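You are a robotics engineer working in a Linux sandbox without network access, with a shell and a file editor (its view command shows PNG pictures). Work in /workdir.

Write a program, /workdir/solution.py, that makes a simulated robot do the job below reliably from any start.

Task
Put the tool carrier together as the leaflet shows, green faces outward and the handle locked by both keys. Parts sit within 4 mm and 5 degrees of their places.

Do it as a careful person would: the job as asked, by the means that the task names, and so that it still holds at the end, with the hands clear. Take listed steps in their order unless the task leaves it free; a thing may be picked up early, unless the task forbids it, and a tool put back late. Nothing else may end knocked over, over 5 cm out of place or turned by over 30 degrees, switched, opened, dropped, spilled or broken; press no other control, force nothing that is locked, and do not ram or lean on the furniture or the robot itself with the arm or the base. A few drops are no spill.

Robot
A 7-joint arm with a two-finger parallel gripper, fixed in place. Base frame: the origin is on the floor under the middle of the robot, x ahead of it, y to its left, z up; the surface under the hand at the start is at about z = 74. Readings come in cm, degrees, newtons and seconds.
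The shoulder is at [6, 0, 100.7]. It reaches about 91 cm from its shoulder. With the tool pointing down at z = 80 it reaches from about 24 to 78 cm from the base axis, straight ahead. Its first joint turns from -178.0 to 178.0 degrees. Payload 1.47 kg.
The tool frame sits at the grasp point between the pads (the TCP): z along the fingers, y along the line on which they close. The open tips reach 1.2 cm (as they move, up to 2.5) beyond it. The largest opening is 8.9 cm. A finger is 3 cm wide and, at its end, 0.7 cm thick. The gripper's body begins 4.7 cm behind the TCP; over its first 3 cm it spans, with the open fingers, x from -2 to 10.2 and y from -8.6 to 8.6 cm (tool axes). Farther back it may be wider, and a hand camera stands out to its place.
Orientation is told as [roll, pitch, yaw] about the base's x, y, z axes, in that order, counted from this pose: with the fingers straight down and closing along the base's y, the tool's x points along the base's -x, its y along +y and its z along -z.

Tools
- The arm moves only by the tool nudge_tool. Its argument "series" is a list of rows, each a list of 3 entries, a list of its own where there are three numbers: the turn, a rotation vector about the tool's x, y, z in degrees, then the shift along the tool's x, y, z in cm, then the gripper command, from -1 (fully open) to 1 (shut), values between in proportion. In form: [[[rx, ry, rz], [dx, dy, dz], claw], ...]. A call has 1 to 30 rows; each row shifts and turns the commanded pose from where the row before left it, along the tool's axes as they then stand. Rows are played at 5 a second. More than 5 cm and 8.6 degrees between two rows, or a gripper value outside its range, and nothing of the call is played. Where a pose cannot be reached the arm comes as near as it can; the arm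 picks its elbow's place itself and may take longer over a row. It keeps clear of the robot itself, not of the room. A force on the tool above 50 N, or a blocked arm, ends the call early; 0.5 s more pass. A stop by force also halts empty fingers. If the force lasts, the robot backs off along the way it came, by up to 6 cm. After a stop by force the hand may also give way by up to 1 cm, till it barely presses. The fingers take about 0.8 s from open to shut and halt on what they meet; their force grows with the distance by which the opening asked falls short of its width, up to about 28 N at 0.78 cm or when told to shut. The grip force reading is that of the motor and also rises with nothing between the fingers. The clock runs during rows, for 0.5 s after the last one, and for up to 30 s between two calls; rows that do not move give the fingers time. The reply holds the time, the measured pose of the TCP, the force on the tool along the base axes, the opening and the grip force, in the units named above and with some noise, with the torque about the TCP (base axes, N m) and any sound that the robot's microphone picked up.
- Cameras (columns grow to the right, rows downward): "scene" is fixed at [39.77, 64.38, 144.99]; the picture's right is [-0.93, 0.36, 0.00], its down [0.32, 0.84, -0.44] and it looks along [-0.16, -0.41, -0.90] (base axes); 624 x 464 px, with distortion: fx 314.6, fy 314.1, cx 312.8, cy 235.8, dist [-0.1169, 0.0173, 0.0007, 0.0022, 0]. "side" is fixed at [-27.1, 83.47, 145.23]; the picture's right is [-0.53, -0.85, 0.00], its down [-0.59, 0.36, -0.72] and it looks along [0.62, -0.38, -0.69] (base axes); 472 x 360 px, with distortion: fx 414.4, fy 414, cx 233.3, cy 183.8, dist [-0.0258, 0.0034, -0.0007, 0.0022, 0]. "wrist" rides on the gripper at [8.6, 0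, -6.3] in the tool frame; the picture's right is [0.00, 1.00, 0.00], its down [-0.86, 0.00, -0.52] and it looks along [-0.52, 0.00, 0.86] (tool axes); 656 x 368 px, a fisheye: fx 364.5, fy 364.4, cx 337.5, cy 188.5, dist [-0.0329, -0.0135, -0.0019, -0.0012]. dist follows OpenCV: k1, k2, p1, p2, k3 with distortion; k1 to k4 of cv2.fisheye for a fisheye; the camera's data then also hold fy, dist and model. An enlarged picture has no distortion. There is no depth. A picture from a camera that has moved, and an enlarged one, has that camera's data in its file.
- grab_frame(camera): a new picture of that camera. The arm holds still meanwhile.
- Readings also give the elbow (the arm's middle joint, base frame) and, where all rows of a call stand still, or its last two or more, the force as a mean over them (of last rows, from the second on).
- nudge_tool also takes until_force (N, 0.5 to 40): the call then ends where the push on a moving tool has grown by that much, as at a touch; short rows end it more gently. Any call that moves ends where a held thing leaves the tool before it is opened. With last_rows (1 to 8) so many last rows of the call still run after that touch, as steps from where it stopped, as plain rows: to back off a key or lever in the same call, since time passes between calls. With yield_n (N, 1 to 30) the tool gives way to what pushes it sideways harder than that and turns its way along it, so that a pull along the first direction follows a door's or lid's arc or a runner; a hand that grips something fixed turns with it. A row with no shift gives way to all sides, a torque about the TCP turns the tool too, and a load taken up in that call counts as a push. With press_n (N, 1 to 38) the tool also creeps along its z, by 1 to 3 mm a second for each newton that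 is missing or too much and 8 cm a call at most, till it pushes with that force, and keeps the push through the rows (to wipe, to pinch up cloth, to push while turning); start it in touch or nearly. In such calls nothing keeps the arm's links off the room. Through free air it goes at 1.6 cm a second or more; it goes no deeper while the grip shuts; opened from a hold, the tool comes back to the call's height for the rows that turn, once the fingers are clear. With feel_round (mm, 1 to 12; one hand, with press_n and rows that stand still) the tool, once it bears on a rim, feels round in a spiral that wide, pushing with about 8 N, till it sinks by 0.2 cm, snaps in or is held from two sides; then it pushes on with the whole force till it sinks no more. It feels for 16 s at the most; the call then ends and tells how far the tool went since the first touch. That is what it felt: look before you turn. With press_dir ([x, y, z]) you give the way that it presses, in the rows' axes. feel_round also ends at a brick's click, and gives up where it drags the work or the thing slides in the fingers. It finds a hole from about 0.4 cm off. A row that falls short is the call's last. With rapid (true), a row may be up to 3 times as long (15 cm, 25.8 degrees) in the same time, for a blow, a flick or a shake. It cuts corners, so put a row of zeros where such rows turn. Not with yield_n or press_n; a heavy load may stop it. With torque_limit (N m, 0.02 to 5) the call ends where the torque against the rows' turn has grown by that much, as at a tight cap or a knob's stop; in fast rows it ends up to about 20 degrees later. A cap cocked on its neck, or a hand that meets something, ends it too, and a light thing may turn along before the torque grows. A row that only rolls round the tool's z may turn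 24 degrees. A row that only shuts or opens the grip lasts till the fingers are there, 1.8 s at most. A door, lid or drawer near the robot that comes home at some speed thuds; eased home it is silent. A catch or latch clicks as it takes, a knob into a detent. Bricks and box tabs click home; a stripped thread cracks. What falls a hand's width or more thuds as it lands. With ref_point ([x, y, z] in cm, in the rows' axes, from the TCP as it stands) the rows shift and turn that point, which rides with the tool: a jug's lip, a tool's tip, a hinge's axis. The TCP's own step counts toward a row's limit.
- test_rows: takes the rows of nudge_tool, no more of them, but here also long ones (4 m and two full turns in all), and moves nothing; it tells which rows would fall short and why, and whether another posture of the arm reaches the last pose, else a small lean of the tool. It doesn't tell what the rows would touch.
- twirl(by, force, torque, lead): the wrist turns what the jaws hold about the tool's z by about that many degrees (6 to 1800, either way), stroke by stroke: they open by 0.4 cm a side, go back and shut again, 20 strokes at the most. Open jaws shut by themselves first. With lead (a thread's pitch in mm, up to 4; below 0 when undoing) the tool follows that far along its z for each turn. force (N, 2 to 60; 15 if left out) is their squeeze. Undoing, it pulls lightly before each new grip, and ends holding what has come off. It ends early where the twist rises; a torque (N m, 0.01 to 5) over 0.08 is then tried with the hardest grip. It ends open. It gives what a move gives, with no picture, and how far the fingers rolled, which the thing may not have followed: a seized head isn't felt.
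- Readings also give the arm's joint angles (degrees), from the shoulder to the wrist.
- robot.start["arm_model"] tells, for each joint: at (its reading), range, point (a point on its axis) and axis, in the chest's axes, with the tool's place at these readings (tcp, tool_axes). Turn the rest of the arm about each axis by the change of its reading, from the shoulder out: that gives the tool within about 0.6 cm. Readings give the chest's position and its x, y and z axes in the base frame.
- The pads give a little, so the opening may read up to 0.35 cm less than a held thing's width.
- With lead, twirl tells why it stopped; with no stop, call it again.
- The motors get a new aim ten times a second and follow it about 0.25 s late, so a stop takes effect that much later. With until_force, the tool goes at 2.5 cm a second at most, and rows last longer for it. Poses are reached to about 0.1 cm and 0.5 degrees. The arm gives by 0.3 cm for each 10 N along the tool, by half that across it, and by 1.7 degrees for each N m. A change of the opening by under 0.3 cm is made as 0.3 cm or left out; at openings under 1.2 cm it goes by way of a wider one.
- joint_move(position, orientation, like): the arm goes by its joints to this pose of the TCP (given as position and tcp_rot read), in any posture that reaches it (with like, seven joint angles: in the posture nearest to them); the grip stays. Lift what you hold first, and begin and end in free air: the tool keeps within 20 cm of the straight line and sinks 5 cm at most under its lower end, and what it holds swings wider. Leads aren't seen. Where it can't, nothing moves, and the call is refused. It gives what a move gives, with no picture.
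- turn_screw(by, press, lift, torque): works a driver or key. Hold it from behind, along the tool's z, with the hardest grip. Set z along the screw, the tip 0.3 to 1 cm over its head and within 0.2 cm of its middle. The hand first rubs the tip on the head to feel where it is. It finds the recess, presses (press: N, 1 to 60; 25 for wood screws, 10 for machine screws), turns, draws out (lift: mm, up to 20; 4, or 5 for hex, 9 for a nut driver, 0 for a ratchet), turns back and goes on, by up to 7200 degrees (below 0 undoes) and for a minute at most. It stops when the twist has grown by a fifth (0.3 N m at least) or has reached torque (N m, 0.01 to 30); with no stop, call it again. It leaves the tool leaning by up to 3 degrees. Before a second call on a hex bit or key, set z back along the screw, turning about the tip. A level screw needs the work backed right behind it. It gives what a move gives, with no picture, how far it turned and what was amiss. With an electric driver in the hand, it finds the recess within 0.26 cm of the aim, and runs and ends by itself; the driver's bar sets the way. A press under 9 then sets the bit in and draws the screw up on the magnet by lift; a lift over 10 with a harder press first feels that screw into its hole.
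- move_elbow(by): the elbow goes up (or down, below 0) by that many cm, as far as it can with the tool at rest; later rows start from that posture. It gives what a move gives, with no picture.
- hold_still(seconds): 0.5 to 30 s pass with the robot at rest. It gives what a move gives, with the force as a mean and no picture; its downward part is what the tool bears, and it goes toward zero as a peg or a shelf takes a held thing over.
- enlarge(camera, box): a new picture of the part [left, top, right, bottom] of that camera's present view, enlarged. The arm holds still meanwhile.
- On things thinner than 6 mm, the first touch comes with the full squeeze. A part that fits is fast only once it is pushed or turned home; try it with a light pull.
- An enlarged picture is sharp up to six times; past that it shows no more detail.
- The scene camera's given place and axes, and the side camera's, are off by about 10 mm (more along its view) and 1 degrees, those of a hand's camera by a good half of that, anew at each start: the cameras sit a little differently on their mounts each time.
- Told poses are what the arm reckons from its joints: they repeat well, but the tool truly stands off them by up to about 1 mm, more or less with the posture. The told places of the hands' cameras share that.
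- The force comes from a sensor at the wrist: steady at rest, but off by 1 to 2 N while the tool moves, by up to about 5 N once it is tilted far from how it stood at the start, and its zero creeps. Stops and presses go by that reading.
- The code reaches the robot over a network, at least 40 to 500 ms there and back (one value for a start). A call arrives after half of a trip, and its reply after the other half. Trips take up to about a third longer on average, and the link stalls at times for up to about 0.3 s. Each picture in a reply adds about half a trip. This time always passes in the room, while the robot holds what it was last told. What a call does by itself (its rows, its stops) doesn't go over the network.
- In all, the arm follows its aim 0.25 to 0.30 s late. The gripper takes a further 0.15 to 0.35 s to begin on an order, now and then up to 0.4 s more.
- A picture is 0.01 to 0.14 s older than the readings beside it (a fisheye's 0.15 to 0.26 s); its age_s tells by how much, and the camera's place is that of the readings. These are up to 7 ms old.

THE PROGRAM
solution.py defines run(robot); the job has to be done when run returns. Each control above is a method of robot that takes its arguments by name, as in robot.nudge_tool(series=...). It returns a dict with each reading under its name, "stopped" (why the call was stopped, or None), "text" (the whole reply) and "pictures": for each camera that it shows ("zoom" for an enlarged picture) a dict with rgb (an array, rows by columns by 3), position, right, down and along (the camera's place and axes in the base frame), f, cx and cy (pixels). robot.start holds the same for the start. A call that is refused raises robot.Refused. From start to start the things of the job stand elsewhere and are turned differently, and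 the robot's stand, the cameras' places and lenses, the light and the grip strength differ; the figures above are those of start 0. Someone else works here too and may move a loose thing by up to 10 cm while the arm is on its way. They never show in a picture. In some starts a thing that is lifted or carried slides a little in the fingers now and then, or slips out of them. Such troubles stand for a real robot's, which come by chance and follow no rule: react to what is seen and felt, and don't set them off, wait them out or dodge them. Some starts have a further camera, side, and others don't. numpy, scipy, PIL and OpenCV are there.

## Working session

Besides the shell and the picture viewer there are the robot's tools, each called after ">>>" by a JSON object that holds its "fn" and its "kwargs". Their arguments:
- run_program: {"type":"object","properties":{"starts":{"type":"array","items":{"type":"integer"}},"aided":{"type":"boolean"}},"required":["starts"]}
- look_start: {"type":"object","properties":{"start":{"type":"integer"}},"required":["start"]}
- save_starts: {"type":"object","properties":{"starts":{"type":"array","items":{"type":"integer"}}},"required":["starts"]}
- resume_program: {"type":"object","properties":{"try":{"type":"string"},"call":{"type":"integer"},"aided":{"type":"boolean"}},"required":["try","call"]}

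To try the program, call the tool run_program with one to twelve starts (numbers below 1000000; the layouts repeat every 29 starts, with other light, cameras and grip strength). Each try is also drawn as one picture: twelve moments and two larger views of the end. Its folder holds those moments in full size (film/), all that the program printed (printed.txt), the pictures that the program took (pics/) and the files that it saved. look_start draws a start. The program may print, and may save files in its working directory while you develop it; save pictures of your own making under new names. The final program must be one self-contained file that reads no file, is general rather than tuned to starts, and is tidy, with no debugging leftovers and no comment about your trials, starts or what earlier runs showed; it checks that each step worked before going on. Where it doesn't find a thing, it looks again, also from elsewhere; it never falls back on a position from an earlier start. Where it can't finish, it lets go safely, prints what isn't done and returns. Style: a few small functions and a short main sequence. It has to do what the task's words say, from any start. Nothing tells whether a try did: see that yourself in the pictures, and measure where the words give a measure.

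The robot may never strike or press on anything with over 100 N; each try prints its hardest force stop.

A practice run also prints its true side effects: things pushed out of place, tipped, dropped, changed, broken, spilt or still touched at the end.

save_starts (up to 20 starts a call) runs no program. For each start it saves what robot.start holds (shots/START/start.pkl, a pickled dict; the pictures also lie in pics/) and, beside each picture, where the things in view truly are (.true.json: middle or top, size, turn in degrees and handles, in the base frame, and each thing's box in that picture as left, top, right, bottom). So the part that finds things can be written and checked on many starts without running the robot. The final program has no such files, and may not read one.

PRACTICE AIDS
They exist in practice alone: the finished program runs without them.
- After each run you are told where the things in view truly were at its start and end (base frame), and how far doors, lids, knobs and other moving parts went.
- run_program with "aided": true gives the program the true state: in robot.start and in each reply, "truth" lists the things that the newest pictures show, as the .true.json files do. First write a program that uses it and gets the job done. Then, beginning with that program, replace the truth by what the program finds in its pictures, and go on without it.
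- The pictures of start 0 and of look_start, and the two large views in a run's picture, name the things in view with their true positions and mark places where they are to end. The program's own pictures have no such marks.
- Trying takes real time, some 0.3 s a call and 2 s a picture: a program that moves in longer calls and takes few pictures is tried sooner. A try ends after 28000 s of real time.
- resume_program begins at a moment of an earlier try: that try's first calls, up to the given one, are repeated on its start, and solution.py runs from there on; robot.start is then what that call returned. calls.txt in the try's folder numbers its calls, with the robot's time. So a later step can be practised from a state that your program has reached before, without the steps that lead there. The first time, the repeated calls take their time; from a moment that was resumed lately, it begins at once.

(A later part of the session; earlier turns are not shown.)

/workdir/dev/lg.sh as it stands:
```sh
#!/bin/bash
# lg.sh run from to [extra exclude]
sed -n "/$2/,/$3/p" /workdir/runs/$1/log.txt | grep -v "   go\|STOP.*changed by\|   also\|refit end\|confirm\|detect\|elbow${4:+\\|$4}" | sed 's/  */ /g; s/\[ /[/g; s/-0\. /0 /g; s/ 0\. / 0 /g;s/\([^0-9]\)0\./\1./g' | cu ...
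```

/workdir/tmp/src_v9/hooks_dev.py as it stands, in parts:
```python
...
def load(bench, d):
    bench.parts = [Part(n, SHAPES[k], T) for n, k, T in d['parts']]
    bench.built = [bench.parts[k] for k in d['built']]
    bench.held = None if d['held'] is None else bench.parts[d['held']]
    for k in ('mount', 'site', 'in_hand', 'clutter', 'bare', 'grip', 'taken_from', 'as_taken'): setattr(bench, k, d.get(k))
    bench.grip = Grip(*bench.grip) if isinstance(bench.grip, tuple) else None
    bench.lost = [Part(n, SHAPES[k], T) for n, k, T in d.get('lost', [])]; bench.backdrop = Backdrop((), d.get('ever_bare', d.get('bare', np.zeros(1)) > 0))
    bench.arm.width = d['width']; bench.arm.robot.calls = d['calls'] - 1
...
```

>>> {"fn": "run_program", "kwargs": {"starts": [29,31,52,57,37]}}

```text
start 29: the program ran to its end; ended at 1035 s after 480 calls; force stops 0; side effects: none; picture: runs/051_start29/film.png
truly, at the start (base frame, cm): carrier end middle [33.3, 57.9, 81.5], turned -47.0 degrees; carrier end middle [57.6, 35.9, 81.5], turned -138.0 degrees; floor slat middle [47.7, 54.7, 74.7], turned 54.0 degrees; floor slat middle [51.4, 45.2, 74.7], turned 48.0 degrees; floor slat middle [51.0, 17.9, 74.7], turned -40.0 degrees; carrier side middle [31.4, 69.1, 77.2], turned 61.0 degrees; carrier divider middle [21.4, 45.0, 76.4], turned 61.0 degrees; handle key middle [29.1, 40.8, 77.3], turned 61.0 degrees; carrier side middle [19.4, 67.8, 77.2], turned -127.0 degrees; carrier divider middle [23.8, 49.2, 76.4], turned 61.0 degrees; handle key middle [31.5, 45.0, 77.3], turned 61.0 degrees; bit holder middle [38.1, 34.5, 74.8], turned -141.0 degrees; handle bar middle [16.9, 76.4, 75.1], turned 50.0 degrees; slotted stand middle [24.7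, 46.0, 74.9], turned -29.0 degrees
truly, at the end (base frame, cm): carrier end middle [64.8, 21.7, 81.5], turned 138.0 degrees; carrier end middle [51.9, 33.1, 81.5], turned -42.0 degrees; floor slat middle [56.3, 25.2, 75.9], turned -41.0 degrees; floor slat middle [60.3, 29.7, 75.9], turned -41.0 degrees; floor slat middle [58.3, 27.4, 75.9], turned 139.0 degrees; carrier side middle [54.8, 23.5, 77.2], turned -42.0 degrees; carrier divider middle [60.9, 25.2, 78.5], turned 138.0 degrees; handle key middle [66.2, 20.5, 87.5], turned 139.0 degrees; carrier side middle [61.8, 31.4, 77.2], turned 138.0 degrees; carrier divider middle [55.8, 29.7, 78.5], turned 138.0 degrees; handle key middle [50.5, 34.4, 87.5], turned -41.0 degrees; bit holder middle [58.4, 27.4, 80.0], turned -42.0 degrees; handle bar middle [58.4, 27.4, 86.8], turned -41.0 degrees; walnut rail middle [68.0, 12.1, 74.9], turned 44.0 degrees; soccer ball middle [81.6, 39.3, 84.2], turned -51.0 degrees; walnut rail middle [73.7, 6.5, 74.9], turned 46.0 degrees
truly, parts that move: third grey pliers jaw turns from 0 (shut) to 28 (open) degrees: 13.1 at the start, 13.1 to 13.1 on the way, 13.1 at the end
Step 4: the slat is not where it was.
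Step 5: the slat had to be pushed free.
The tool carrier is together and its handle is locked.

start 31: the program ran to its end; ended at 1169 s after 514 calls; force stops 0; side effects: none; picture: runs/051_start31/film.png
truly, at the start (base frame, cm): carrier end middle [52.5, 21.4, 81.5], turned -120.0 degrees; carrier end middle [46.7, -13.6, 81.5], turned -169.0 degrees; floor slat middle [34.5, -9.8, 74.7], turned 37.0 degrees; floor slat middle [50.0, 6.2, 74.7], turned 86.0 degrees; floor slat middle [43.6, -25.1, 74.7], turned 7.0 degrees; carrier side middle [41.1, 30.9, 77.2], turned -9.0 degrees; carrier divider middle [34.0, 10.4, 76.4], turned 5.0 degrees; handle key middle [34.8, 1.6, 77.3], turned 5.0 degrees; carrier side middle [46.4, 39.3, 77.2], turned -164.0 degrees; carrier divider middle [38.7, 10.8, 76.4], turned 5.0 degrees; handle key middle [39.6, 2.0, 77.3], turned 5.0 degrees; bit holder middle [61.5, 7.4, 74.8], turned 78.0 degrees; handle bar middle [42.6, 46.1, 75.1], turned 177.0 degrees
truly, at the end (base frame, cm): carrier end middle [53.0, -9.3, 81.5], turned -92.0 degrees; carrier end middle [52.6, -26.5, 81.5], turned 88.0 degrees; floor slat middle [49.8, -17.8, 75.9], turned 88.0 degrees; floor slat middle [52.8, -17.9, 75.9], turned -92.0 degrees; floor slat middle [55.8, -18.0, 75.9], turned 88.0 degrees; carrier side middle [47.5, -17.7, 77.2], turned -91.0 degrees; carrier divider middle [52.9, -14.5, 78.5], turned -92.0 degrees; handle key middle [52.5, -28.4, 87.5], turned 89.0 degrees; carrier side middle [58.0, -18.1, 77.2], turned 89.0 degrees; carrier divider middle [52.7, -21.3, 78.5], turned -92.0 degrees; handle key middle [53.0, -7.5, 87.5], turned -91.0 degrees; bit holder middle [52.8, -17.9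, 80.0], turned 88.0 degrees; handle bar middle [52.7, -17.9, 86.8], turned -91.0 degrees; soccer ball middle [70.7, -27.7, 84.2], turned -83.0 degrees; walnut rail middle [41.7, -34.5, 74.9], turned -1.0 degrees; walnut rail middle [57.7, -42.5, 74.9], turned -89.0 degrees
truly, parts that move: third grey pliers jaw turns from 0 (shut) to 28 (open) degrees: 13.1 at the start, 13.1 to 13.1 on the way, 13.1 at the end
Step 2: the end slipped out of the fingers.
Step 5: the slat slipped out of the fingers.
The tool carrier is together and its handle is locked.

start 52: the program ran to its end; ended at 973 s after 435 calls; force stops 0; side effects: none; picture: runs/051_start52/film.png
truly, at the start (base frame, cm): carrier end middle [27.1, 59.7, 81.5], turned -43.0 degrees; carrier end middle [52.2, 35.2, 81.5], turned -151.0 degrees; floor slat middle [32.1, 42.9, 74.7], turned -46.0 degrees; floor slat middle [26.8, 31.2, 74.7], turned -53.0 degrees; floor slat middle [44.2, 17.3, 74.7], turned 21.0 degrees; carrier side middle [7.3, 59.5, 77.2], turned 34.0 degrees; carrier divider middle [11.9, 48.1, 76.4], turned 43.0 degrees; handle key middle [17.9, 41.6, 77.3], turned 43.0 degrees; carrier side middle [12.4, 73.9, 77.2], turned -126.0 degrees; carrier divider middle [15.5, 51.3, 76.4], turned 43.0 degrees; handle key middle [21.4, 44.8, 77.3], turned 43.0 degrees; bit holder middle [47.8, 50.2, 74.8], turned 45.0 degrees; handle bar middle [5.5, 77.6, 75.1], turned -138.0 degrees; slotted stand middle [15.3, 47.9, 74.9], turned -47.0 degrees
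truly, at the end (base frame, cm): carrier end middle [39.7, 32.1, 81.5], turned -46.0 degrees; carrier end middle [51.5, 19.6, 81.5], turned 134.0 degrees; floor slat middle [43.4, 23.8, 75.9], turned 134.0 degrees; floor slat middle [45.6, 25.9, 75.9], turned 134.0 degrees; floor slat middle [47.8, 28.0, 75.9], turned 134.0 degrees; carrier side middle [49.4, 29.5, 77.2], turned 134.0 degrees; carrier divider middle [47.9, 23.4, 78.5], turned 134.0 degrees; handle key middle [52.9, 18.3, 87.5], turned 134.0 degrees; carrier side middle [41.8, 22.2, 77.2], turned -46.0 degrees; carrier divider middle [43.3, 28.3, 78.5], turned 134.0 degrees; handle key middle [38.4, 33.4, 87.5], turned -46.0 degrees; bit holder middle [45.6, 25.9, 80.0], turned 134.0 degrees; handle bar middle [45.6, 25.9, 86.8], turned 134.0 degrees; walnut rail middle [53.9, 12.1, 74.9], turned 44.0 degrees; walnut rail middle [59.6, 6.5, 74.9], turned 46.0 degrees; soccer ball middle [70.7, 41.6, 84.2], turned -68.0 degrees
The tool carrier is together and its handle is locked.

start 57: the program ran to its end; ended at 1007 s after 450 calls; force stops 0; side effects: none; picture: runs/051_start57/film.png
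truly, at the start (base frame, cm): carrier end middle [36.0, 63.3, 81.5], turned -80.0 degrees; carrier end middle [66.8, 35.8, 81.5], turned -123.0 degrees; floor slat middle [55.9, 28.1, 74.7], turned -101.0 degrees; floor slat middle [50.8, 52.4, 74.7], turned -129.0 degrees; floor slat middle [60.7, 14.0, 74.7], turned 41.0 degrees; carrier side middle [25.8, 65.3, 77.2], turned 47.0 degrees; carrier divider middle [28.5, 44.3, 76.4], turned 51.0 degrees; handle key middle [35.3, 38.8, 77.3], turned 51.0 degrees; carrier side middle [21.5, 69.5, 77.2], turned -140.0 degrees; carrier divider middle [31.5, 48.1, 76.4], turned 51.0 degrees; handle key middle [38.3, 42.5, 77.3], turned 51.0 degrees; bit holder middle [61.7, 47.4, 74.8], turned -141.0 degrees; handle bar middle [13.3, 71.7, 75.1], turned -121.0 degrees; slotted stand middle [31.9, 44.7, 74.9], turned -39.0 degrees
truly, at the end (base frame, cm): carrier end middle [60.3, 24.8, 81.5], turned 133.0 degrees; carrier end middle [48.7, 37.5, 81.5], turned -48.0 degrees; floor slat middle [52.3, 29.2, 75.9], turned -47.0 degrees; floor slat middle [56.7, 33.2, 75.9], turned 133.0 degrees; floor slat middle [54.5, 31.2, 75.9], turned 133.0 degrees; carrier side middle [58.3, 34.7, 77.2], turned 133.0 degrees; carrier divider middle [52.2, 33.7, 78.5], turned 132.0 degrees; handle key middle [61.6, 23.4, 87.5], turned 132.0 degrees; carrier side middle [50.6, 27.6, 77.2], turned -47.0 degrees; carrier divider middle [56.8, 28.7, 78.5], turned 132.0 degrees; handle key middle [47.4, 38.8, 87.4], turned -47.0 degrees; bit holder middle [54.5, 31.2, 80.0], turned -47.0 degrees; handle bar middle [54.5, 31.1, 86.7], turned 133.0 degrees; walnut rail middle [68.0, 12.1, 74.9], turned 44.0 degrees; soccer ball middle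 [80.2, 43.0, 84.2], turned -61.0 degrees; slotted stand middle [31.9, 44.7, 74.9], turned -39.0 degrees
Step 5: the slat is not where it was.
The tool carrier is together and its handle is locked.

start 37: the program ran to its end; ended at 1216 s after 493 calls; force stops 0; side effects: none; picture: runs/051_start37/film.png
truly, at the start (base frame, cm): carrier end middle [31.3, 64.5, 81.5], turned -76.0 degrees; carrier end middle [59.7, 35.5, 81.5], turned -102.0 degrees; floor slat middle [40.4, 44.9, 74.7], turned 114.0 degrees; floor slat middle [45.7, 28.3, 74.7], turned -114.0 degrees; floor slat middle [49.8, 17.0, 74.7], turned 42.0 degrees; carrier side middle [21.7, 67.5, 77.2], turned 44.0 degrees; carrier divider middle [21.6, 41.5, 76.4], turned 52.0 degrees; handle key middle [28.5, 36.0, 77.3], turned 52.0 degrees; carrier side middle [14.8, 70.4, 77.2], turned -123.0 degrees; carrier divider middle [24.5, 45.2, 76.4], turned 52.0 degrees; handle key middle [31.5, 39.8, 77.3], turned 52.0 degrees; bit holder middle [49.7, 49.8, 74.8], turned -37.0 degrees; handle bar middle [10.0, 76.6, 75.1], turned 41.0 degrees; slotted stand middle [24.9, 41.9, 74.9], turned -38.0 degrees
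truly, at the end (base frame, cm): carrier end middle [52.1, 17.6, 81.5], turned 141.0 degrees; carrier end middle [38.7, 28.5, 81.5], turned -39.0 degrees; floor slat middle [47.3, 25.5, 75.9], turned 141.0 degrees; floor slat middle [43.5, 20.8, 75.9], turned -39.0 degrees; floor slat middle [45.4, 23.2, 75.9], turned -39.0 degrees; carrier side middle [48.7, 27.1, 77.2], turned 141.0 degrees; carrier divider middle [48.0, 20.9, 78.5], turned -39.0 degrees; handle key middle [37.2, 29.6, 87.5], turned -38.0 degrees; carrier side middle [42.1, 19.0, 77.2], turned -39.0 degrees; carrier divider middle [42.8, 25.2, 78.5], turned 141.0 degrees; handle key middle [53.6, 16.5, 87.5], turned 142.0 degrees; bit holder middle [45.4, 23.1, 80.0], turned 141.0 degrees; handle bar middle [45.4, 23.0, 86.8], turned -39.0 degrees; walnut rail middle [61.0, 12.1, 74.9], turned 44.0 degrees; walnut rail middle [66.6, 6.5, 74.9], turned 46.0 degrees; slotted stand middle [24.9, 41.9, 74.9], turned -38.0 degrees
truly, parts that move: third grey pliers jaw turns from 0 (shut) to 28 (open) degrees: 13.1 at the start, 13.1 to 13.1 on the way, 13.1 at the end
Step 5: the slat did not go in.
The tool carrier is together and its handle is locked.
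```

```bash
cd /workdir; ls runs/051_start37 | grep -v snap; bash dev/lg.sh 051_start37 "state 4" "state 5" | head -90
```

```text
calls.pkl
calls.txt
close2.pkl
film
film.png
log.txt
pics
printed.txt
solution.py
state0.pkl
state1.pkl
state10.pkl
state11.pkl
state12.pkl
state2.pkl
state3.pkl
state4.pkl
state5.pkl
state6.pkl
state7.pkl
state8.pkl
state9.pkl
stateT1.pkl
tour1.pkl
tour2.pkl
truth1.pkl
truth2.pkl
== state 4 call 160 time 385.10 cpu 23
pick slat 1.04 [-4.18 0 3.49] [. 0 1.] 5.00 0 [89.08 54.37 77.49 42.83 -7.48 8.07]
 sight slat [.08 -.06 0 0 0 .08]
 there slat .85 #25
 there slat .86 #26
 grip 3.01 3.00 [-.6 0 .5]
 measure .76 [.07 -.05 .01 0 -.12 .03] carrier [.02 .12 0 . 0 -.6 ] #27
 lower [-.03 .12 10.3 .1 .13 .17] [-.2 .1 .2]
 measure .30 [0 -.02 0 0 0 .04] carrier [.02 .01 0 0 0 -.06] #28
 lower [-.01 .07 10.04 .2 0 .23] [-.1 0 . ]
TROUBLE 4 the slat did not go in
== state T1 call 178 time 427.70 cpu 24
parking slat 1.02
 measure .35 [0 0 0 0 -.07 -.01] carrier [.11 0 0 0 . .04] #29
 lower [-.02 -.03 .09 0 -.22 -.2 ] [.1 -.1 1.9]
tour 2 call 226
carrier [(.86), (.82), (.74), (.77)]
mount [-.12 .17 .18 -.33 .19 -.11] 14 missing []
 inspect slat .86 moved [-.09 -.02 .01 -.01 0 -.24] off [.17 -.09 0 0 0 .03] #30
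 refit slat 23.00 29.00 4 8 [. .01 -.19 0 .64 -.01] 
== state 4 call 230 time 555.50 cpu 31
pick slat .60 [4.18 0 3.49] [0 0 1.] 5.00 0 [70.59 59.87 77.5 -103.17 10.71 -2.51]
 sight slat [-.02 .05 0 0 0 -.06]
 there slat .85 #31
 there slat .72 #32
 grip 3.01 3.00 [. .3 .6]
 measure .78 [. .03 .01 .01 .06 .01] carrier [.04 .11 0 0 0 -.48] #33
 lower [-.04 -.01 .04 .1 .06 .06] [-.5 .4 -.1]
 measure .73 [-.01 .03 -.03 0 -.1 0 ] carrier [-.11 -.03 0 . 0 .45] #34
 lower [-.01 .03 .01 0 -.09 .07] [-.4 .2 .2]
 inspect slat .71 moved [.23 -.07 0 0 .01 -.08] off [.17 -.01 0 0 .01 -.16] #35
 refit slat 13.60 17.60 22.81 27.00 [-.02 -.02 .03 0 -1.37 -.12] 
== state 5 call 253 time 609.10 cpu 32
```

View /workdir/runs/051_start37/film.png

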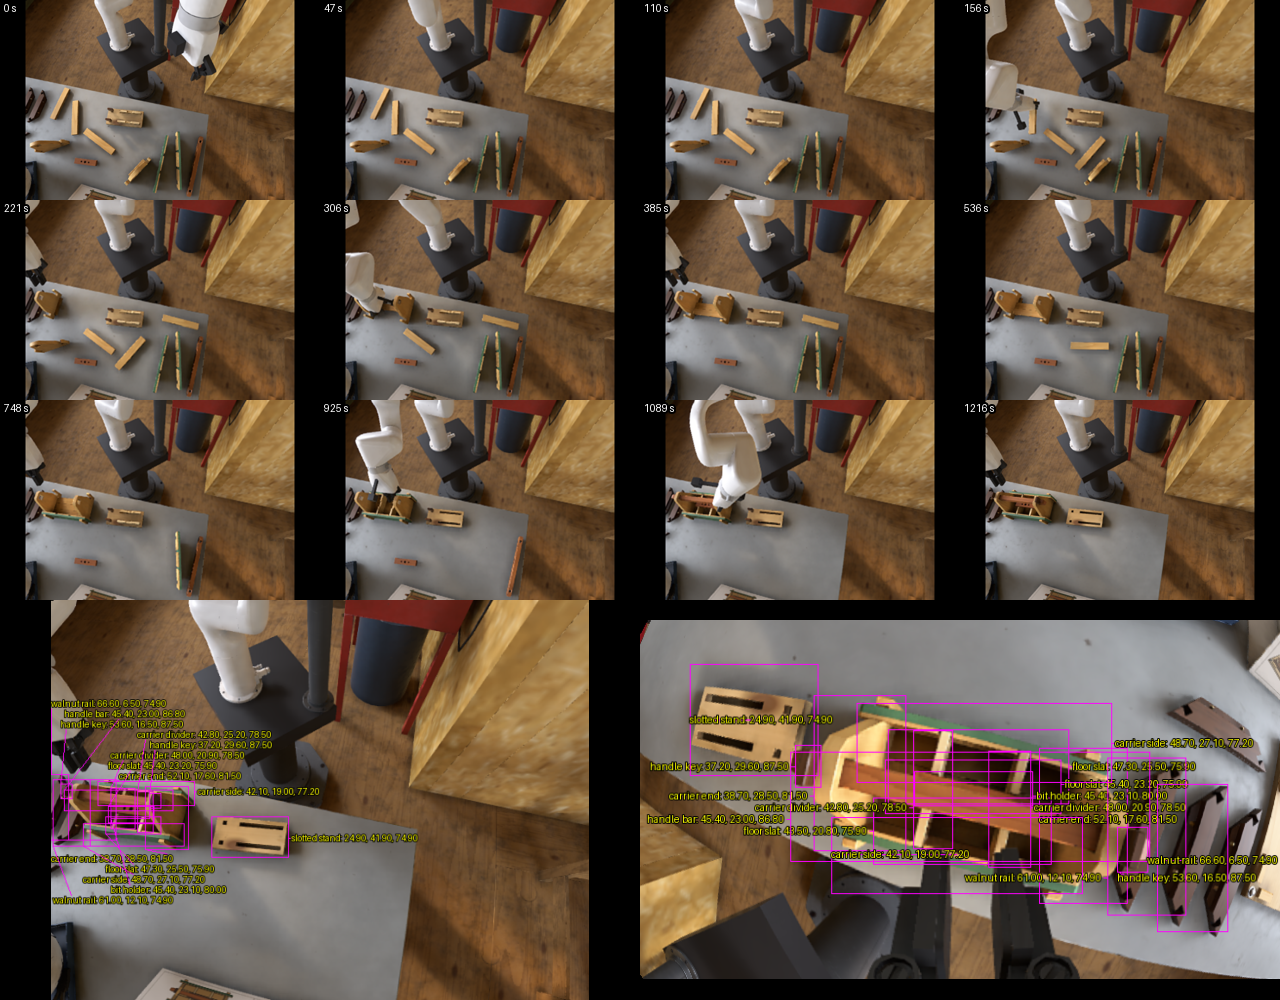

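>>> {"fn": "run_program", "kwargs": {"starts": [33,34,47,50,54]}}

```text
start 33: the program ran to its end; ended at 1078 s after 414 calls; force stops 0; side effects: none; picture: runs/052_start33/film.png
truly, at the start (base frame, cm): carrier end middle [55.7, 26.3, 81.5], turned -74.0 degrees; carrier end middle [57.9, -8.9, 81.5], turned 159.0 degrees; floor slat middle [40.6, 3.3, 74.7], turned -17.0 degrees; floor slat middle [38.8, -6.5, 74.7], turned -7.0 degrees; floor slat middle [43.6, -17.0, 74.7], turned -22.0 degrees; carrier side middle [46.1, 36.9, 77.2], turned -2.0 degrees; carrier divider middle [35.2, 27.3, 76.4], turned 3.0 degrees; handle key middle [35.7, 18.5, 77.3], turned 3.0 degrees; carrier side middle [42.2, 42.2, 77.2], turned -178.0 degrees; carrier divider middle [40.0, 27.6, 76.4], turned 3.0 degrees; handle key middle [40.5, 18.8, 77.3], turned 3.0 degrees; bit holder middle [54.1, 14.9, 74.8], turned -69.0 degrees; handle bar middle [52.2, 51.0, 75.1], turned 0.0 degrees; slotted stand middle [37.7, 25.1, 74.9], turned -87.0 degrees; carrier leaflet middle [76.6, 15.9, 87.3], turned -84.0 degrees; walnut rail middle [41.7, -29.5, 74.9], turned -1.0 degrees
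truly, at the end (base frame, cm): carrier end middle [60.5, -9.8, 81.5], turned -129.0 degrees; carrier end middle [49.7, -23.3, 81.5], turned 51.0 degrees; floor slat middle [55.2, -16.6, 75.9], turned 51.0 degrees; floor slat middle [52.8, -14.7, 75.9], turned 51.0 degrees; floor slat middle [57.5, -18.5, 75.9], turned 51.0 degrees; carrier side middle [59.2, -19.8, 77.2], turned 51.0 degrees; carrier divider middle [53.0, -19.2, 78.5], turned -129.0 degrees; handle key middle [48.6, -24.7, 87.5], turned -129.0 degrees; carrier side middle [51.0, -13.3, 77.2], turned -129.0 degrees; carrier divider middle [57.2, -13.9, 78.5], turned 51.0 degrees; handle key middle [61.6, -8.3, 87.5], turned -128.0 degrees; bit holder middle [55.1, -16.5, 80.0], turned -129.0 degrees; handle bar middle [55.1, -16.5, 86.8], turned 51.0 degrees; walnut rail middle [41.7, -29.5, 74.9], turned -1.0 degrees; walnut rail middle [57.7, -37.5, 74.9], turned -89.0 degrees; walnut rail middle [41.7, -37.5, 74.9], turned 1.0 degrees
The tool carrier is together and its handle is locked.

start 34: the program ran to its end; ended at 896 s after 381 calls; force stops 0; side effects: none; picture: runs/052_start34/film.png
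truly, at the start (base frame, cm): carrier end middle [30.6, 50.0, 81.5], turned -40.0 degrees; carrier end middle [56.9, 29.3, 81.5], turned -135.0 degrees; floor slat middle [54.2, 40.4, 74.7], turned -33.0 degrees; floor slat middle [39.3, 21.6, 74.7], turned 71.0 degrees; floor slat middle [52.7, 7.7, 74.7], turned -139.0 degrees; carrier side middle [24.9, 58.0, 77.2], turned 22.0 degrees; carrier divider middle [23.5, 31.7, 76.4], turned 52.0 degrees; handle key middle [30.4, 26.3, 77.3], turned 52.0 degrees; carrier side middle [10.7, 55.3, 77.2], turned -132.0 degrees; carrier divider middle [26.4, 35.5, 76.4], turned 52.0 degrees; handle key middle [33.4, 30.1, 77.3], turned 52.0 degrees; bit holder middle [42.0, 37.2, 74.8], turned -64.0 degrees; handle bar middle [15.2, 66.7, 75.1], turned 49.0 degrees; slotted stand middle [26.9, 32.1, 74.9], turned -38.0 degrees
truly, at the end (base frame, cm): carrier end middle [52.6, 29.8, 81.5], turned -34.0 degrees; carrier end middle [66.8, 20.0, 81.5], turned 146.0 degrees; floor slat middle [61.4, 27.4, 75.9], turned -35.0 degrees; floor slat middle [58.0, 22.5, 75.9], turned -35.0 degrees; floor slat middle [59.7, 25.0, 75.9], turned 145.0 degrees; carrier side middle [56.7, 20.6, 77.2], turned -35.0 degrees; carrier divider middle [56.9, 26.8, 78.5], turned 146.0 degrees; handle key middle [68.4, 19.0, 87.5], turned 145.0 degrees; carrier side middle [62.6, 29.2, 77.2], turned 145.0 degrees; carrier divider middle [62.5, 23.0, 78.5], turned 146.0 degrees; handle key middle [51.1, 30.8, 87.5], turned 146.0 degrees; bit holder middle [59.7, 24.9, 80.0], turned -35.0 degrees; handle bar middle [59.7, 24.9, 86.8], turned -34.0 degrees; walnut rail middle [61.0, 5.1, 74.9], turned 44.0 degrees; soccer ball middle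 [81.6, 37.5, 84.2], turned -64.0 degrees; walnut rail middle [77.9, 10.7, 74.9], turned -44.0 degrees
The tool carrier is together and its handle is locked.

start 47: the program ran to its end; ended at 882 s after 422 calls; force stops 0; side effects: none; picture: runs/052_start47/film.png
truly, at the start (base frame, cm): carrier end middle [37.3, 50.4, 81.5], turned -47.0 degrees; carrier end middle [70.4, 29.7, 81.5], turned -138.0 degrees; floor slat middle [54.7, 42.1, 74.7], turned 145.0 degrees; floor slat middle [57.7, 25.3, 74.7], turned 40.0 degrees; floor slat middle [55.9, 10.1, 74.7], turned 54.0 degrees; carrier side middle [21.6, 51.6, 77.2], turned 44.0 degrees; carrier divider middle [25.6, 38.2, 76.4], turned 24.0 degrees; handle key middle [29.2, 30.2, 77.3], turned 24.0 degrees; carrier side middle [21.5, 60.2, 77.2], turned -148.0 degrees; carrier divider middle [30.0, 40.2, 76.4], turned 24.0 degrees; handle key middle [33.6, 32.1, 77.3], turned 24.0 degrees; bit holder middle [41.6, 26.9, 74.8], turned 122.0 degrees; handle bar middle [15.2, 63.0, 75.1], turned 47.0 degrees; slotted stand middle [28.8, 37.0, 74.9], turned -66.0 degrees
truly, at the end (base frame, cm): carrier end middle [56.4, 28.9, 81.5], turned -88.0 degrees; carrier end middle [57.1, 11.7, 81.5], turned 92.0 degrees; floor slat middle [53.9, 20.1, 75.9], turned -88.0 degrees; floor slat middle [56.9, 20.3, 75.9], turned 92.0 degrees; floor slat middle [59.9, 20.4, 75.9], turned 92.0 degrees; carrier side middle [62.0, 20.5, 77.2], turned 92.0 degrees; carrier divider middle [56.9, 16.9, 78.5], turned -88.0 degrees; handle key middle [56.4, 30.7, 87.5], turned -87.0 degrees; carrier side middle [51.6, 20.1, 77.2], turned -88.0 degrees; carrier divider middle [56.7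, 23.7, 78.5], turned 92.0 degrees; handle key middle [57.3, 9.8, 87.5], turned -88.0 degrees; bit holder middle [56.8, 20.4, 80.0], turned 92.0 degrees; handle bar middle [56.8, 20.3, 86.8], turned 92.0 degrees; walnut rail middle [68.0, 5.1, 74.9], turned 44.0 degrees; soccer ball middle [82.7, 35.3, 84.2], turned -60.0 degrees; walnut rail middle [73.7, -0.6, 74.9], turned 46.0 degrees
The tool carrier is together and its handle is locked.

start 50: the program ran to its end; ended at 980 s after 438 calls; force stops 0; side effects: none; picture: runs/052_start50/film.png
truly, at the start (base frame, cm): carrier end middle [52.8, 25.3, 81.5], turned -106.0 degrees; carrier end middle [57.4, -13.8, 81.5], turned -154.0 degrees; floor slat middle [59.7, 14.8, 74.7], turned 174.0 degrees; floor slat middle [42.5, -0.1, 74.7], turned 29.0 degrees; floor slat middle [42.0, -13.1, 74.7], turned -8.0 degrees; carrier side middle [41.3, 38.2, 77.2], turned 4.0 degrees; carrier divider middle [37.2, 26.2, 76.4], turned 0.0 degrees; handle key middle [37.1, 17.4, 77.3], turned 0.0 degrees; carrier side middle [42.2, 43.4, 77.2], turned -178.0 degrees; carrier divider middle [42.0, 26.1, 76.4], turned 0.0 degrees; handle key middle [41.9, 17.3, 77.3], turned 0.0 degrees; bit holder middle [61.4, -0.5, 74.8], turned 163.0 degrees; handle bar middle [52.8, 49.0, 75.1], turned 9.0 degrees; slotted stand middle [39.6, 23.7, 74.9], turned -90.0 degrees
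truly, at the end (base frame, cm): carrier end middle [45.0, -0.4, 81.5], turned -82.0 degrees; carrier end middle [47.2, -17.5, 81.5], turned 98.0 degrees; floor slat middle [46.2, -8.9, 75.9], turned -83.0 degrees; floor slat middle [43.3, -9.3, 75.9], turned -83.0 degrees; floor slat middle [49.2, -8.5, 75.9], turned -83.0 degrees; carrier side middle [51.3, -8.2, 77.2], turned 97.0 degrees; carrier divider middle [45.7, -5.6, 78.5], turned 98.0 degrees; handle key middle [47.5, -19.3, 87.5], turned 97.0 degrees; carrier side middle [40.9, -9.6, 77.2], turned -83.0 degrees; carrier divider middle [46.6, -12.3, 78.5], turned -82.0 degrees; handle key middle [44.8, 1.5, 87.5], turned -83.0 degrees; bit holder middle [46.1, -8.9, 80.0], turned 98.0 degrees; handle bar middle [46.2, -8.9, 86.8], turned -83.0 degrees; walnut rail middle [41.7, -29.5, 74.9], turned -1.0 degrees; walnut rail middle [41.7, -37.5, 74.9], turned 1.0 degrees; walnut rail middle [57.7, -37.5, 74.9], turned -89.0 degrees
The tool carrier is together and its handle is locked.

start 54: the program ran to its end; ended at 929 s after 431 calls; force stops 0; side effects: none; picture: runs/052_start54/film.png
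truly, at the start (base frame, cm): carrier end middle [39.7, 51.4, 81.5], turned -38.0 degrees; carrier end middle [59.1, 26.2, 81.5], turned -131.0 degrees; floor slat middle [48.2, 21.6, 74.7], turned -26.0 degrees; floor slat middle [46.4, 40.3, 74.7], turned -57.0 degrees; floor slat middle [63.7, 9.0, 74.7], turned 47.0 degrees; carrier side middle [26.6, 57.5, 77.2], turned 50.0 degrees; carrier divider middle [27.9, 33.2, 76.4], turned 66.0 degrees; handle key middle [36.0, 29.6, 77.3], turned 66.0 degrees; carrier side middle [20.9, 57.8, 77.2], turned -137.0 degrees; carrier divider middle [29.9, 37.6, 76.4], turned 66.0 degrees; handle key middle [37.9, 34.0, 77.3], turned 66.0 degrees; bit holder middle [25.6, 48.8, 74.8], turned 55.0 degrees; handle bar middle [22.2, 65.4, 75.1], turned 44.0 degrees; slotted stand middle [31.1, 34.4, 74.9], turned -24.0 degrees; walnut rail middle [68.0, 5.1, 74.9], turned 44.0 degrees; soccer ball middle [77.7, 33.1, 84.2], turned -53.0 degrees
truly, at the end (base frame, cm): carrier end middle [47.4, 23.4, 81.5], turned -50.0 degrees; carrier end middle [58.5, 10.2, 81.5], turned 130.0 degrees; floor slat middle [55.3, 18.8, 75.9], turned -50.0 degrees; floor slat middle [50.7, 14.9, 75.9], turned -50.0 degrees; floor slat middle [53.0, 16.8, 75.9], turned -50.0 degrees; carrier side middle [49.0, 13.4, 77.2], turned -50.0 degrees; carrier divider middle [50.8, 19.4, 78.5], turned 130.0 degrees; handle key middle [59.8, 8.8, 87.5], turned 130.0 degrees; carrier side middle [57.0, 20.1, 77.2], turned 130.0 degrees; carrier divider middle [55.2, 14.2, 78.5], turned -50.0 degrees; handle key middle [46.2, 24.7, 87.5], turned -49.0 degrees; bit holder middle [53.0, 16.7, 80.0], turned 130.0 degrees; handle bar middle [53.0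, 16.7, 86.8], turned -50.0 degrees; walnut rail middle [68.0, 5.1, 74.9], turned 44.0 degrees; soccer ball middle [77.7, 33.1, 84.2], turned -53.0 degrees; walnut rail middle [73.7, -0.6, 74.9], turned 46.0 degrees
The tool carrier is together and its handle is locked.
```

```bash
cd /workdir; grep -n "pick end" -A14 runs/052_start47/log.txt | cut -c1-150 | tail -32; python3 - <<'E'
import json,glob
for f in glob.glob('/workdir/shots/18/**/*.true.json',recursive=True):
    for t in json.load(open(f)) if isinstance(json.load(open(f)),list) else json.load(open(f)).get('things',[]):
        if 'ball' in t['name']: print(f,t)
E
```

```text
59:pick end 1.56 [-0.44  0.   13.76] [0. 0. 1.] 3.40 -8 [ 24.4   71.67  87.77 107.43   9.54   3.  ]
60-  sight end [ 0.05 -0.03 -0.    0.01 -0.   -0.02]
61-  there end 0.81 #7
62-   go [-0.06 -0.05 -0.02 -0.15 -0.13  0.19] [ 0.  -0.5 -0.3] 
63-  there end 0.75 #8
64-   go [-0.01 -0.05  0.04 -0.15 -0.13  0.19] [ 0.2 -0.1 -0.3] 
65-  grip 1.39 1.40 [ 0.8 -0.4  1.3]
66-   go [ 0.06 -0.01  0.07  0.1  -0.    0.  ] [ 0.3 -0.2 -1.2] 
67-   refit end 4 8 4 8 [-0.    0.   -0.05 -0.   -0.03  0.  ] 
68-  measure 0.88 [-0.03  0.14 -0.    0.2   0.04 -0.01] carrier  #9
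69-   go [-0.03 -0.01 -0.04 -0.03 -0.15  0.11] [-0.3  0.2 -0.9] 
70-   go [ 0.02 -0.03  0.01 -0.03 -0.15  0.11] [-0.3  0.  -1.2] 
71-   STOP 82 stopped in row 7: the force on the tool changed by as much as was asked; the commanded pos
72-   go [-0.01  0.01 -0.   -0.03 -0.05  0.11] [ 0.   0.1 -0.2] stopped in row 7: the force on the tool changed by as much a
73-  lower [-0.02 -0.01  0.   -0.01  0.05 -0.11] [ 0.   0.1 -0.2]
--
79:pick end 0.00 [ 0.    0.   13.53] [0. 0. 1.] 3.40 0 [ 58.65  59.5   87.54 -16.25  -0.02   0.01]
80-  sight end [-0.01  0.03  0.    0.02 -0.    0.33]
81-  there end 0.81 #11
82-   go [ 0.02  0.   -0.04  0.24 -0.09  0.02] [ 0.3 -0.2 -0.1] 
83-  there end 0.80 #12
84-   go [ 0.01 -0.    0.01  0.24 -0.09  0.02] [ 0.1 -0.1 -0.1] 
85-  grip 1.39 1.40 [-0.1 -0.1  0.1]
86-   go [ 0.01 -0.01 -0.02 -0.    0.    0.  ] [ 0.1 -0.3 -1.4] 
87-   refit end 4.12 14.00 6.30 16.00 [ 0.03  0.   -0.09  0.01  0.05 -0.  ] 
88-   refit end 5.00 9.00 6.00 10.00 [ 0.09  0.23 -0.   -0.   -0.    1.47] 
89-  measure 0.83 [-0.03  0.09 -0.01 -0.09  0.07 -0.08] carrier [-0.02 -0.   -0.   -0.   -0.    0.08] #13
90-   go [-0.03  0.02  0.03  0.12 -0.14 -0.05] [ 0.4 -0.2 -1.1] 
91-   go [-0.   -0.   -0.04  0.12 -0.14 -0.05] [ 0.2 -0.1 -1.1] 
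92-   go [ 0.04 -0.02 -0.13  0.02 -0.04 -0.05] [-0.1 -0.2 -0.1] 
93-  lower [-0.03 -0.02  0.13 -0.02 -0.04  0.05] [-0.1 -0.2 -0.1]
```

```bash
cd /workdir; python3 - <<'E'
import pickle,glob
for r in ['048_start18','045_start18']:
    log=pickle.load(open(f'/workdir/runs/{r}/calls.pkl','rb')); last=None
    for i,(k,a,rep) in enumerate(log):
        for t in rep.get('truth') or []:
            if 'ball' in t['name'] and (last is None or abs(t['centre'][0]-last[0])+abs(t['centre'][1]-last[1])>0.1): print(r,i+1,t['centre'],t['yaw'],t.get('size')); last=t['centre']
E
```

```text
048_start18 9 [81.5, 34.7, 84.2] -62.0 [19.6, 19.6, 19.6]
048_start18 194 [81.7, 34.5, 84.2] -62.0 [19.6, 19.6, 19.6]
045_start18 9 [81.5, 34.7, 84.2] -62.0 [19.6, 19.6, 19.6]
045_start18 207 [82.1, 34.7, 84.2] -61.0 [19.6, 19.6, 19.6]
```

>>> {"fn": "run_program", "kwargs": {"starts": [30,32,35,36,38]}}

```text
start 30: the program ran to its end; ended at 1173 s after 540 calls; force stops 0; side effects: none; picture: runs/053_start30/film.png
truly, at the start (base frame, cm): carrier end middle [54.0, 8.2, 81.5], turned -97.0 degrees; carrier end middle [64.9, -11.1, 81.5], turned 151.0 degrees; floor slat middle [50.4, -26.5, 74.7], turned 1.0 degrees; floor slat middle [47.1, -37.1, 74.7], turned -167.0 degrees; floor slat middle [49.0, -12.3, 74.7], turned -12.0 degrees; carrier side middle [57.1, 24.3, 77.2], turned 3.0 degrees; carrier divider middle [38.7, 7.4, 76.4], turned 0.0 degrees; handle key middle [38.7, -1.4, 77.3], turned 0.0 degrees; carrier side middle [55.0, 30.0, 77.2], turned -177.0 degrees; carrier divider middle [43.5, 7.3, 76.4], turned 0.0 degrees; handle key middle [43.5, -1.5, 77.3], turned 0.0 degrees; bit holder middle [60.4, 2.3, 74.8], turned 171.0 degrees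; handle bar middle [54.0, 18.4, 75.1], turned -6.0 degrees; slotted stand middle [41.1, 4.9, 74.9], turned -90.0 degrees
truly, at the end (base frame, cm): carrier end middle [50.9, -16.3, 81.5], turned 47.0 degrees; carrier end middle [62.5, -3.6, 81.5], turned -133.0 degrees; floor slat middle [58.9, -12.1, 75.9], turned 47.0 degrees; floor slat middle [54.5, -8.0, 75.9], turned 47.0 degrees; floor slat middle [56.7, -10.1, 75.9], turned 47.0 degrees; carrier side middle [52.8, -6.4, 77.2], turned -133.0 degrees; carrier divider middle [59.0, -7.5, 78.5], turned 47.0 degrees; handle key middle [49.7, -17.7, 87.5], turned -133.0 degrees; carrier side middle [60.5, -13.5, 77.2], turned 47.0 degrees; carrier divider middle [54.4, -12.5, 78.5], turned -133.0 degrees; handle key middle [63.8, -2.2, 87.5], turned -133.0 degrees; bit holder middle [56.7, -10.0, 80.0], turned 47.0 degrees; handle bar middle [56.7, -9.9, 86.8], turned -132.0 degrees; slotted stand middle [41.1, 4.9, 74.9], turned -90.0 degrees; carrier leaflet middle [85.5, 4.5, 87.3], turned -85.0 degrees; soccer ball middle [81.9, -34.1, 84.2], turned -105.0 degrees
Step 11: the handle bar catches in a hole.
The tool carrier is together and its handle is locked.

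start 32: the program ran to its end; ended at 845 s after 399 calls; force stops 0; side effects: none; picture: runs/053_start32/film.png
truly, at the start (base frame, cm): carrier end middle [56.7, 12.1, 81.5], turned -83.0 degrees; carrier end middle [58.3, -25.5, 81.5], turned -164.0 degrees; floor slat middle [38.8, -10.8, 74.7], turned -26.0 degrees; floor slat middle [41.5, -21.7, 74.7], turned -12.0 degrees; floor slat middle [39.0, -34.6, 74.7], turned 26.0 degrees; carrier side middle [49.7, 22.6, 77.2], turned 9.0 degrees; carrier divider middle [37.4, 12.6, 76.4], turned -2.0 degrees; handle key middle [37.1, 3.8, 77.3], turned -2.0 degrees; carrier side middle [43.5, 28.1, 77.2], turned -178.0 degrees; carrier divider middle [42.2, 12.5, 76.4], turned -2.0 degrees; handle key middle [41.9, 3.7, 77.3], turned -2.0 degrees; bit holder middle [58.9, 0.1, 74.8], turned -143.0 degrees; handle bar middle [47.8, 35.5, 75.1], turned 4.0 degrees; slotted stand middle [39.7, 10.2, 74.9], turned -92.0 degrees
truly, at the end (base frame, cm): carrier end middle [60.9, -23.6, 81.5], turned -102.0 degrees; carrier end middle [57.4, -40.5, 81.5], turned 79.0 degrees; floor slat middle [59.2, -32.0, 75.9], turned 79.0 degrees; floor slat middle [62.1, -32.6, 75.9], turned -101.0 degrees; floor slat middle [56.2, -31.4, 75.9], turned -101.0 degrees; carrier side middle [54.0, -31.0, 77.2], turned -102.0 degrees; carrier divider middle [59.8, -28.7, 78.5], turned 78.0 degrees; handle key middle [57.0, -42.3, 87.5], turned 78.0 degrees; carrier side middle [64.2, -33.0, 77.2], turned 78.0 degrees; carrier divider middle [58.5, -35.4, 78.5], turned 79.0 degrees; handle key middle [61.3, -21.8, 87.5], turned -101.0 degrees; bit holder middle [59.1, -32.0, 80.0], turned -102.0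 degrees; handle bar middle [59.1, -32.0, 86.8], turned -102.0 degrees; soccer ball middle [77.4, -46.0, 84.2], turned -92.0 degrees; walnut rail middle [41.7, -44.5, 74.9], turned -1.0 degrees; walnut rail middle [57.7, -52.5, 74.9], turned -89.0 degrees
The tool carrier is together and its handle is locked.

start 35: the program ran to its end; ended at 943 s after 423 calls; force stops 0; side effects: none; picture: runs/053_start35/film.png
truly, at the start (base frame, cm): carrier end middle [54.9, 24.6, 81.5], turned -120.0 degrees; carrier end middle [56.6, -11.9, 81.5], turned -178.0 degrees; floor slat middle [59.7, 10.0, 74.7], turned -34.0 degrees; floor slat middle [42.2, -16.1, 74.7], turned -178.0 degrees; floor slat middle [39.2, -28.6, 74.7], turned -3.0 degrees; carrier side middle [55.5, 32.5, 77.2], turned -6.0 degrees; carrier divider middle [37.3, 17.6, 76.4], turned -7.0 degrees; handle key middle [36.3, 8.9, 77.3], turned -7.0 degrees; carrier side middle [43.1, 39.8, 77.2], turned -171.0 degrees; carrier divider middle [42.1, 17.1, 76.4], turned -7.0 degrees; handle key middle [41.0, 8.3, 77.3], turned -7.0 degrees; bit holder middle [39.3, -6.3, 74.8], turned 174.0 degrees; handle bar middle [53.0, 47.1, 75.1], turned -6.0 degrees; slotted stand middle [39.4, 15.0, 74.9], turned -97.0 degrees
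truly, at the end (base frame, cm): carrier end middle [59.5, -5.3, 81.5], turned -123.0 degrees; carrier end middle [49.8, -19.5, 81.5], turned 57.0 degrees; floor slat middle [54.7, -12.4, 75.9], turned -124.0 degrees; floor slat middle [57.2, -14.1, 75.9], turned -124.0 degrees; floor slat middle [52.2, -10.7, 75.9], turned -124.0 degrees; carrier side middle [59.0, -15.2, 77.2], turned 56.0 degrees; carrier divider middle [56.5, -9.5, 78.5], turned 57.0 degrees; handle key middle [48.8, -21.1, 87.5], turned -124.0 degrees; carrier side middle [50.3, -9.5, 77.2], turned -124.0 degrees; carrier divider middle [52.7, -15.1, 78.5], turned -123.0 degrees; handle key middle [60.6, -3.7, 87.5], turned 56.0 degrees; bit holder middle [54.6, -12.3, 80.0], turned 56.0 degrees; handle bar middle [54.7, -12.4, 86.8], turned 56.0 degrees; soccer ball middle [75.9, -28.1, 84.2], turned -65.0 degrees; walnut rail middle [41.7, -34.5, 74.9], turned -1.0 degrees; slip-joint pliers middle [82.3, -18.6, 76.7], turned -160.0 degrees
truly, parts that move: third grey pliers jaw turns from 0 (shut) to 28 (open) degrees: 13.1 at the start, 13.1 to 13.1 on the way, 13.1 at the end
The tool carrier is together and its handle is locked.

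start 36: the program ran to its end; ended at 1045 s after 482 calls; force stops 0; side effects: none; picture: runs/053_start36/film.png
truly, at the start (base frame, cm): carrier end middle [38.1, 54.9, 81.5], turned -28.0 degrees; carrier end middle [59.5, 35.2, 81.5], turned -142.0 degrees; floor slat middle [43.6, 27.1, 74.7], turned 40.0 degrees; floor slat middle [52.4, 24.6, 74.7], turned 40.0 degrees; floor slat middle [56.6, 13.5, 74.7], turned 36.0 degrees; carrier side middle [18.7, 59.4, 77.2], turned 49.0 degrees; carrier divider middle [19.6, 45.6, 76.4], turned 31.0 degrees; handle key middle [24.2, 38.1, 77.3], turned 31.0 degrees; carrier side middle [13.2, 62.6, 77.2], turned -130.0 degrees; carrier divider middle [23.7, 48.1, 76.4], turned 31.0 degrees; handle key middle [28.3, 40.5, 77.3], turned 31.0 degrees; bit holder middle [42.1, 43.8, 74.8], turned 133.0 degrees; handle bar middle [7.0, 66.3, 75.1], turned -137.0 degrees; slotted stand middle [22.9, 44.8, 74.9], turned -59.0 degrees
truly, at the end (base frame, cm): carrier end middle [54.8, 12.9, 81.5], turned 134.0 degrees; carrier end middle [43.0, 25.3, 81.5], turned -46.0 degrees; floor slat middle [46.7, 17.0, 75.9], turned 133.0 degrees; floor slat middle [51.1, 21.2, 75.9], turned -46.0 degrees; floor slat middle [48.9, 19.1, 75.9], turned 134.0 degrees; carrier side middle [45.1, 15.5, 77.2], turned -46.0 degrees; carrier divider middle [46.6, 21.6, 78.5], turned 134.0 degrees; handle key middle [56.1, 11.5, 87.5], turned 133.0 degrees; carrier side middle [52.7, 22.7, 77.2], turned 134.0 degrees; carrier divider middle [51.3, 16.7, 78.5], turned -46.0 degrees; handle key middle [41.7, 26.7, 87.5], turned -46.0 degrees; bit holder middle [48.9, 19.1, 80.0], turned 134.0 degrees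; handle bar middle [48.9, 19.1, 86.8], turned 133.0 degrees; walnut rail middle [64.5, 8.6, 74.9], turned 44.0 degrees; walnut rail middle [70.2, 3.0, 74.9], turned 46.0 degrees; walnut rail middle [81.4, 14.3, 74.9], turned -44.0 degrees
truly, parts that move: third grey pliers jaw turns from 0 (shut) to 28 (open) degrees: 13.1 at the start, 13.1 to 13.1 on the way, 13.1 at the end
Step 1: the end did not come down.
The tool carrier is together and its handle is locked.

start 38: the program ran to its end; ended at 1086 s after 504 calls; force stops 0; side effects: none; picture: runs/053_start38/film.png
truly, at the start (base frame, cm): carrier end middle [29.1, 58.2, 81.5], turned -24.0 degrees; carrier end middle [61.9, 29.8, 81.5], turned -119.0 degrees; floor slat middle [37.8, 47.4, 74.7], turned 36.0 degrees; floor slat middle [44.3, 23.3, 74.7], turned 3.0 degrees; floor slat middle [55.5, 13.8, 74.7], turned 80.0 degrees; carrier side middle [18.7, 59.3, 77.2], turned 38.0 degrees; carrier divider middle [19.5, 40.5, 76.4], turned 51.0 degrees; handle key middle [26.3, 34.9, 77.3], turned 51.0 degrees; carrier side middle [19.6, 70.5, 77.2], turned -125.0 degrees; carrier divider middle [22.5, 44.2, 76.4], turned 51.0 degrees; handle key middle [29.3, 38.6, 77.3], turned 51.0 degrees; bit holder middle [40.1, 36.7, 74.8], turned -163.0 degrees; handle bar middle [6.9, 66.9, 75.1], turned 42.0 degrees; slotted stand middle [22.9, 40.8, 74.9], turned -39.0 degrees
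truly, at the end (base frame, cm): carrier end middle [56.0, 35.5, 81.5], turned -43.0 degrees; carrier end middle [68.6, 23.8, 81.5], turned 137.0 degrees; floor slat middle [62.4, 29.7, 75.9], turned -43.0 degrees; floor slat middle [64.4, 31.9, 75.9], turned 137.0 degrees; floor slat middle [60.3, 27.5, 75.9], turned -43.0 degrees; carrier side middle [58.8, 25.8, 77.2], turned -43.0 degrees; carrier divider middle [64.9, 27.4, 78.5], turned 138.0 degrees; handle key middle [54.6, 36.7, 87.5], turned 137.0 degrees; carrier side middle [65.9, 33.5, 77.2], turned 137.0 degrees; carrier divider middle [59.8, 31.9, 78.5], turned 138.0 degrees; handle key middle [70.1, 22.5, 87.5], turned 137.0 degrees; bit holder middle [62.4, 29.6, 80.0], turned -42.0 degrees; handle bar middle [62.3, 29.6, 86.8], turned -43.0 degrees; soccer ball middle [82.2, 42.9, 84.2], turned -60.0 degrees; walnut rail middle [64.5, 8.6, 74.9], turned 44.0 degrees; walnut rail middle [81.4, 14.3, 74.9], turned -44.0 degrees
Step 5: the slat is not where it was.
Step 12: the key slipped out of the fingers.
The tool carrier is together and its handle is locked.
```

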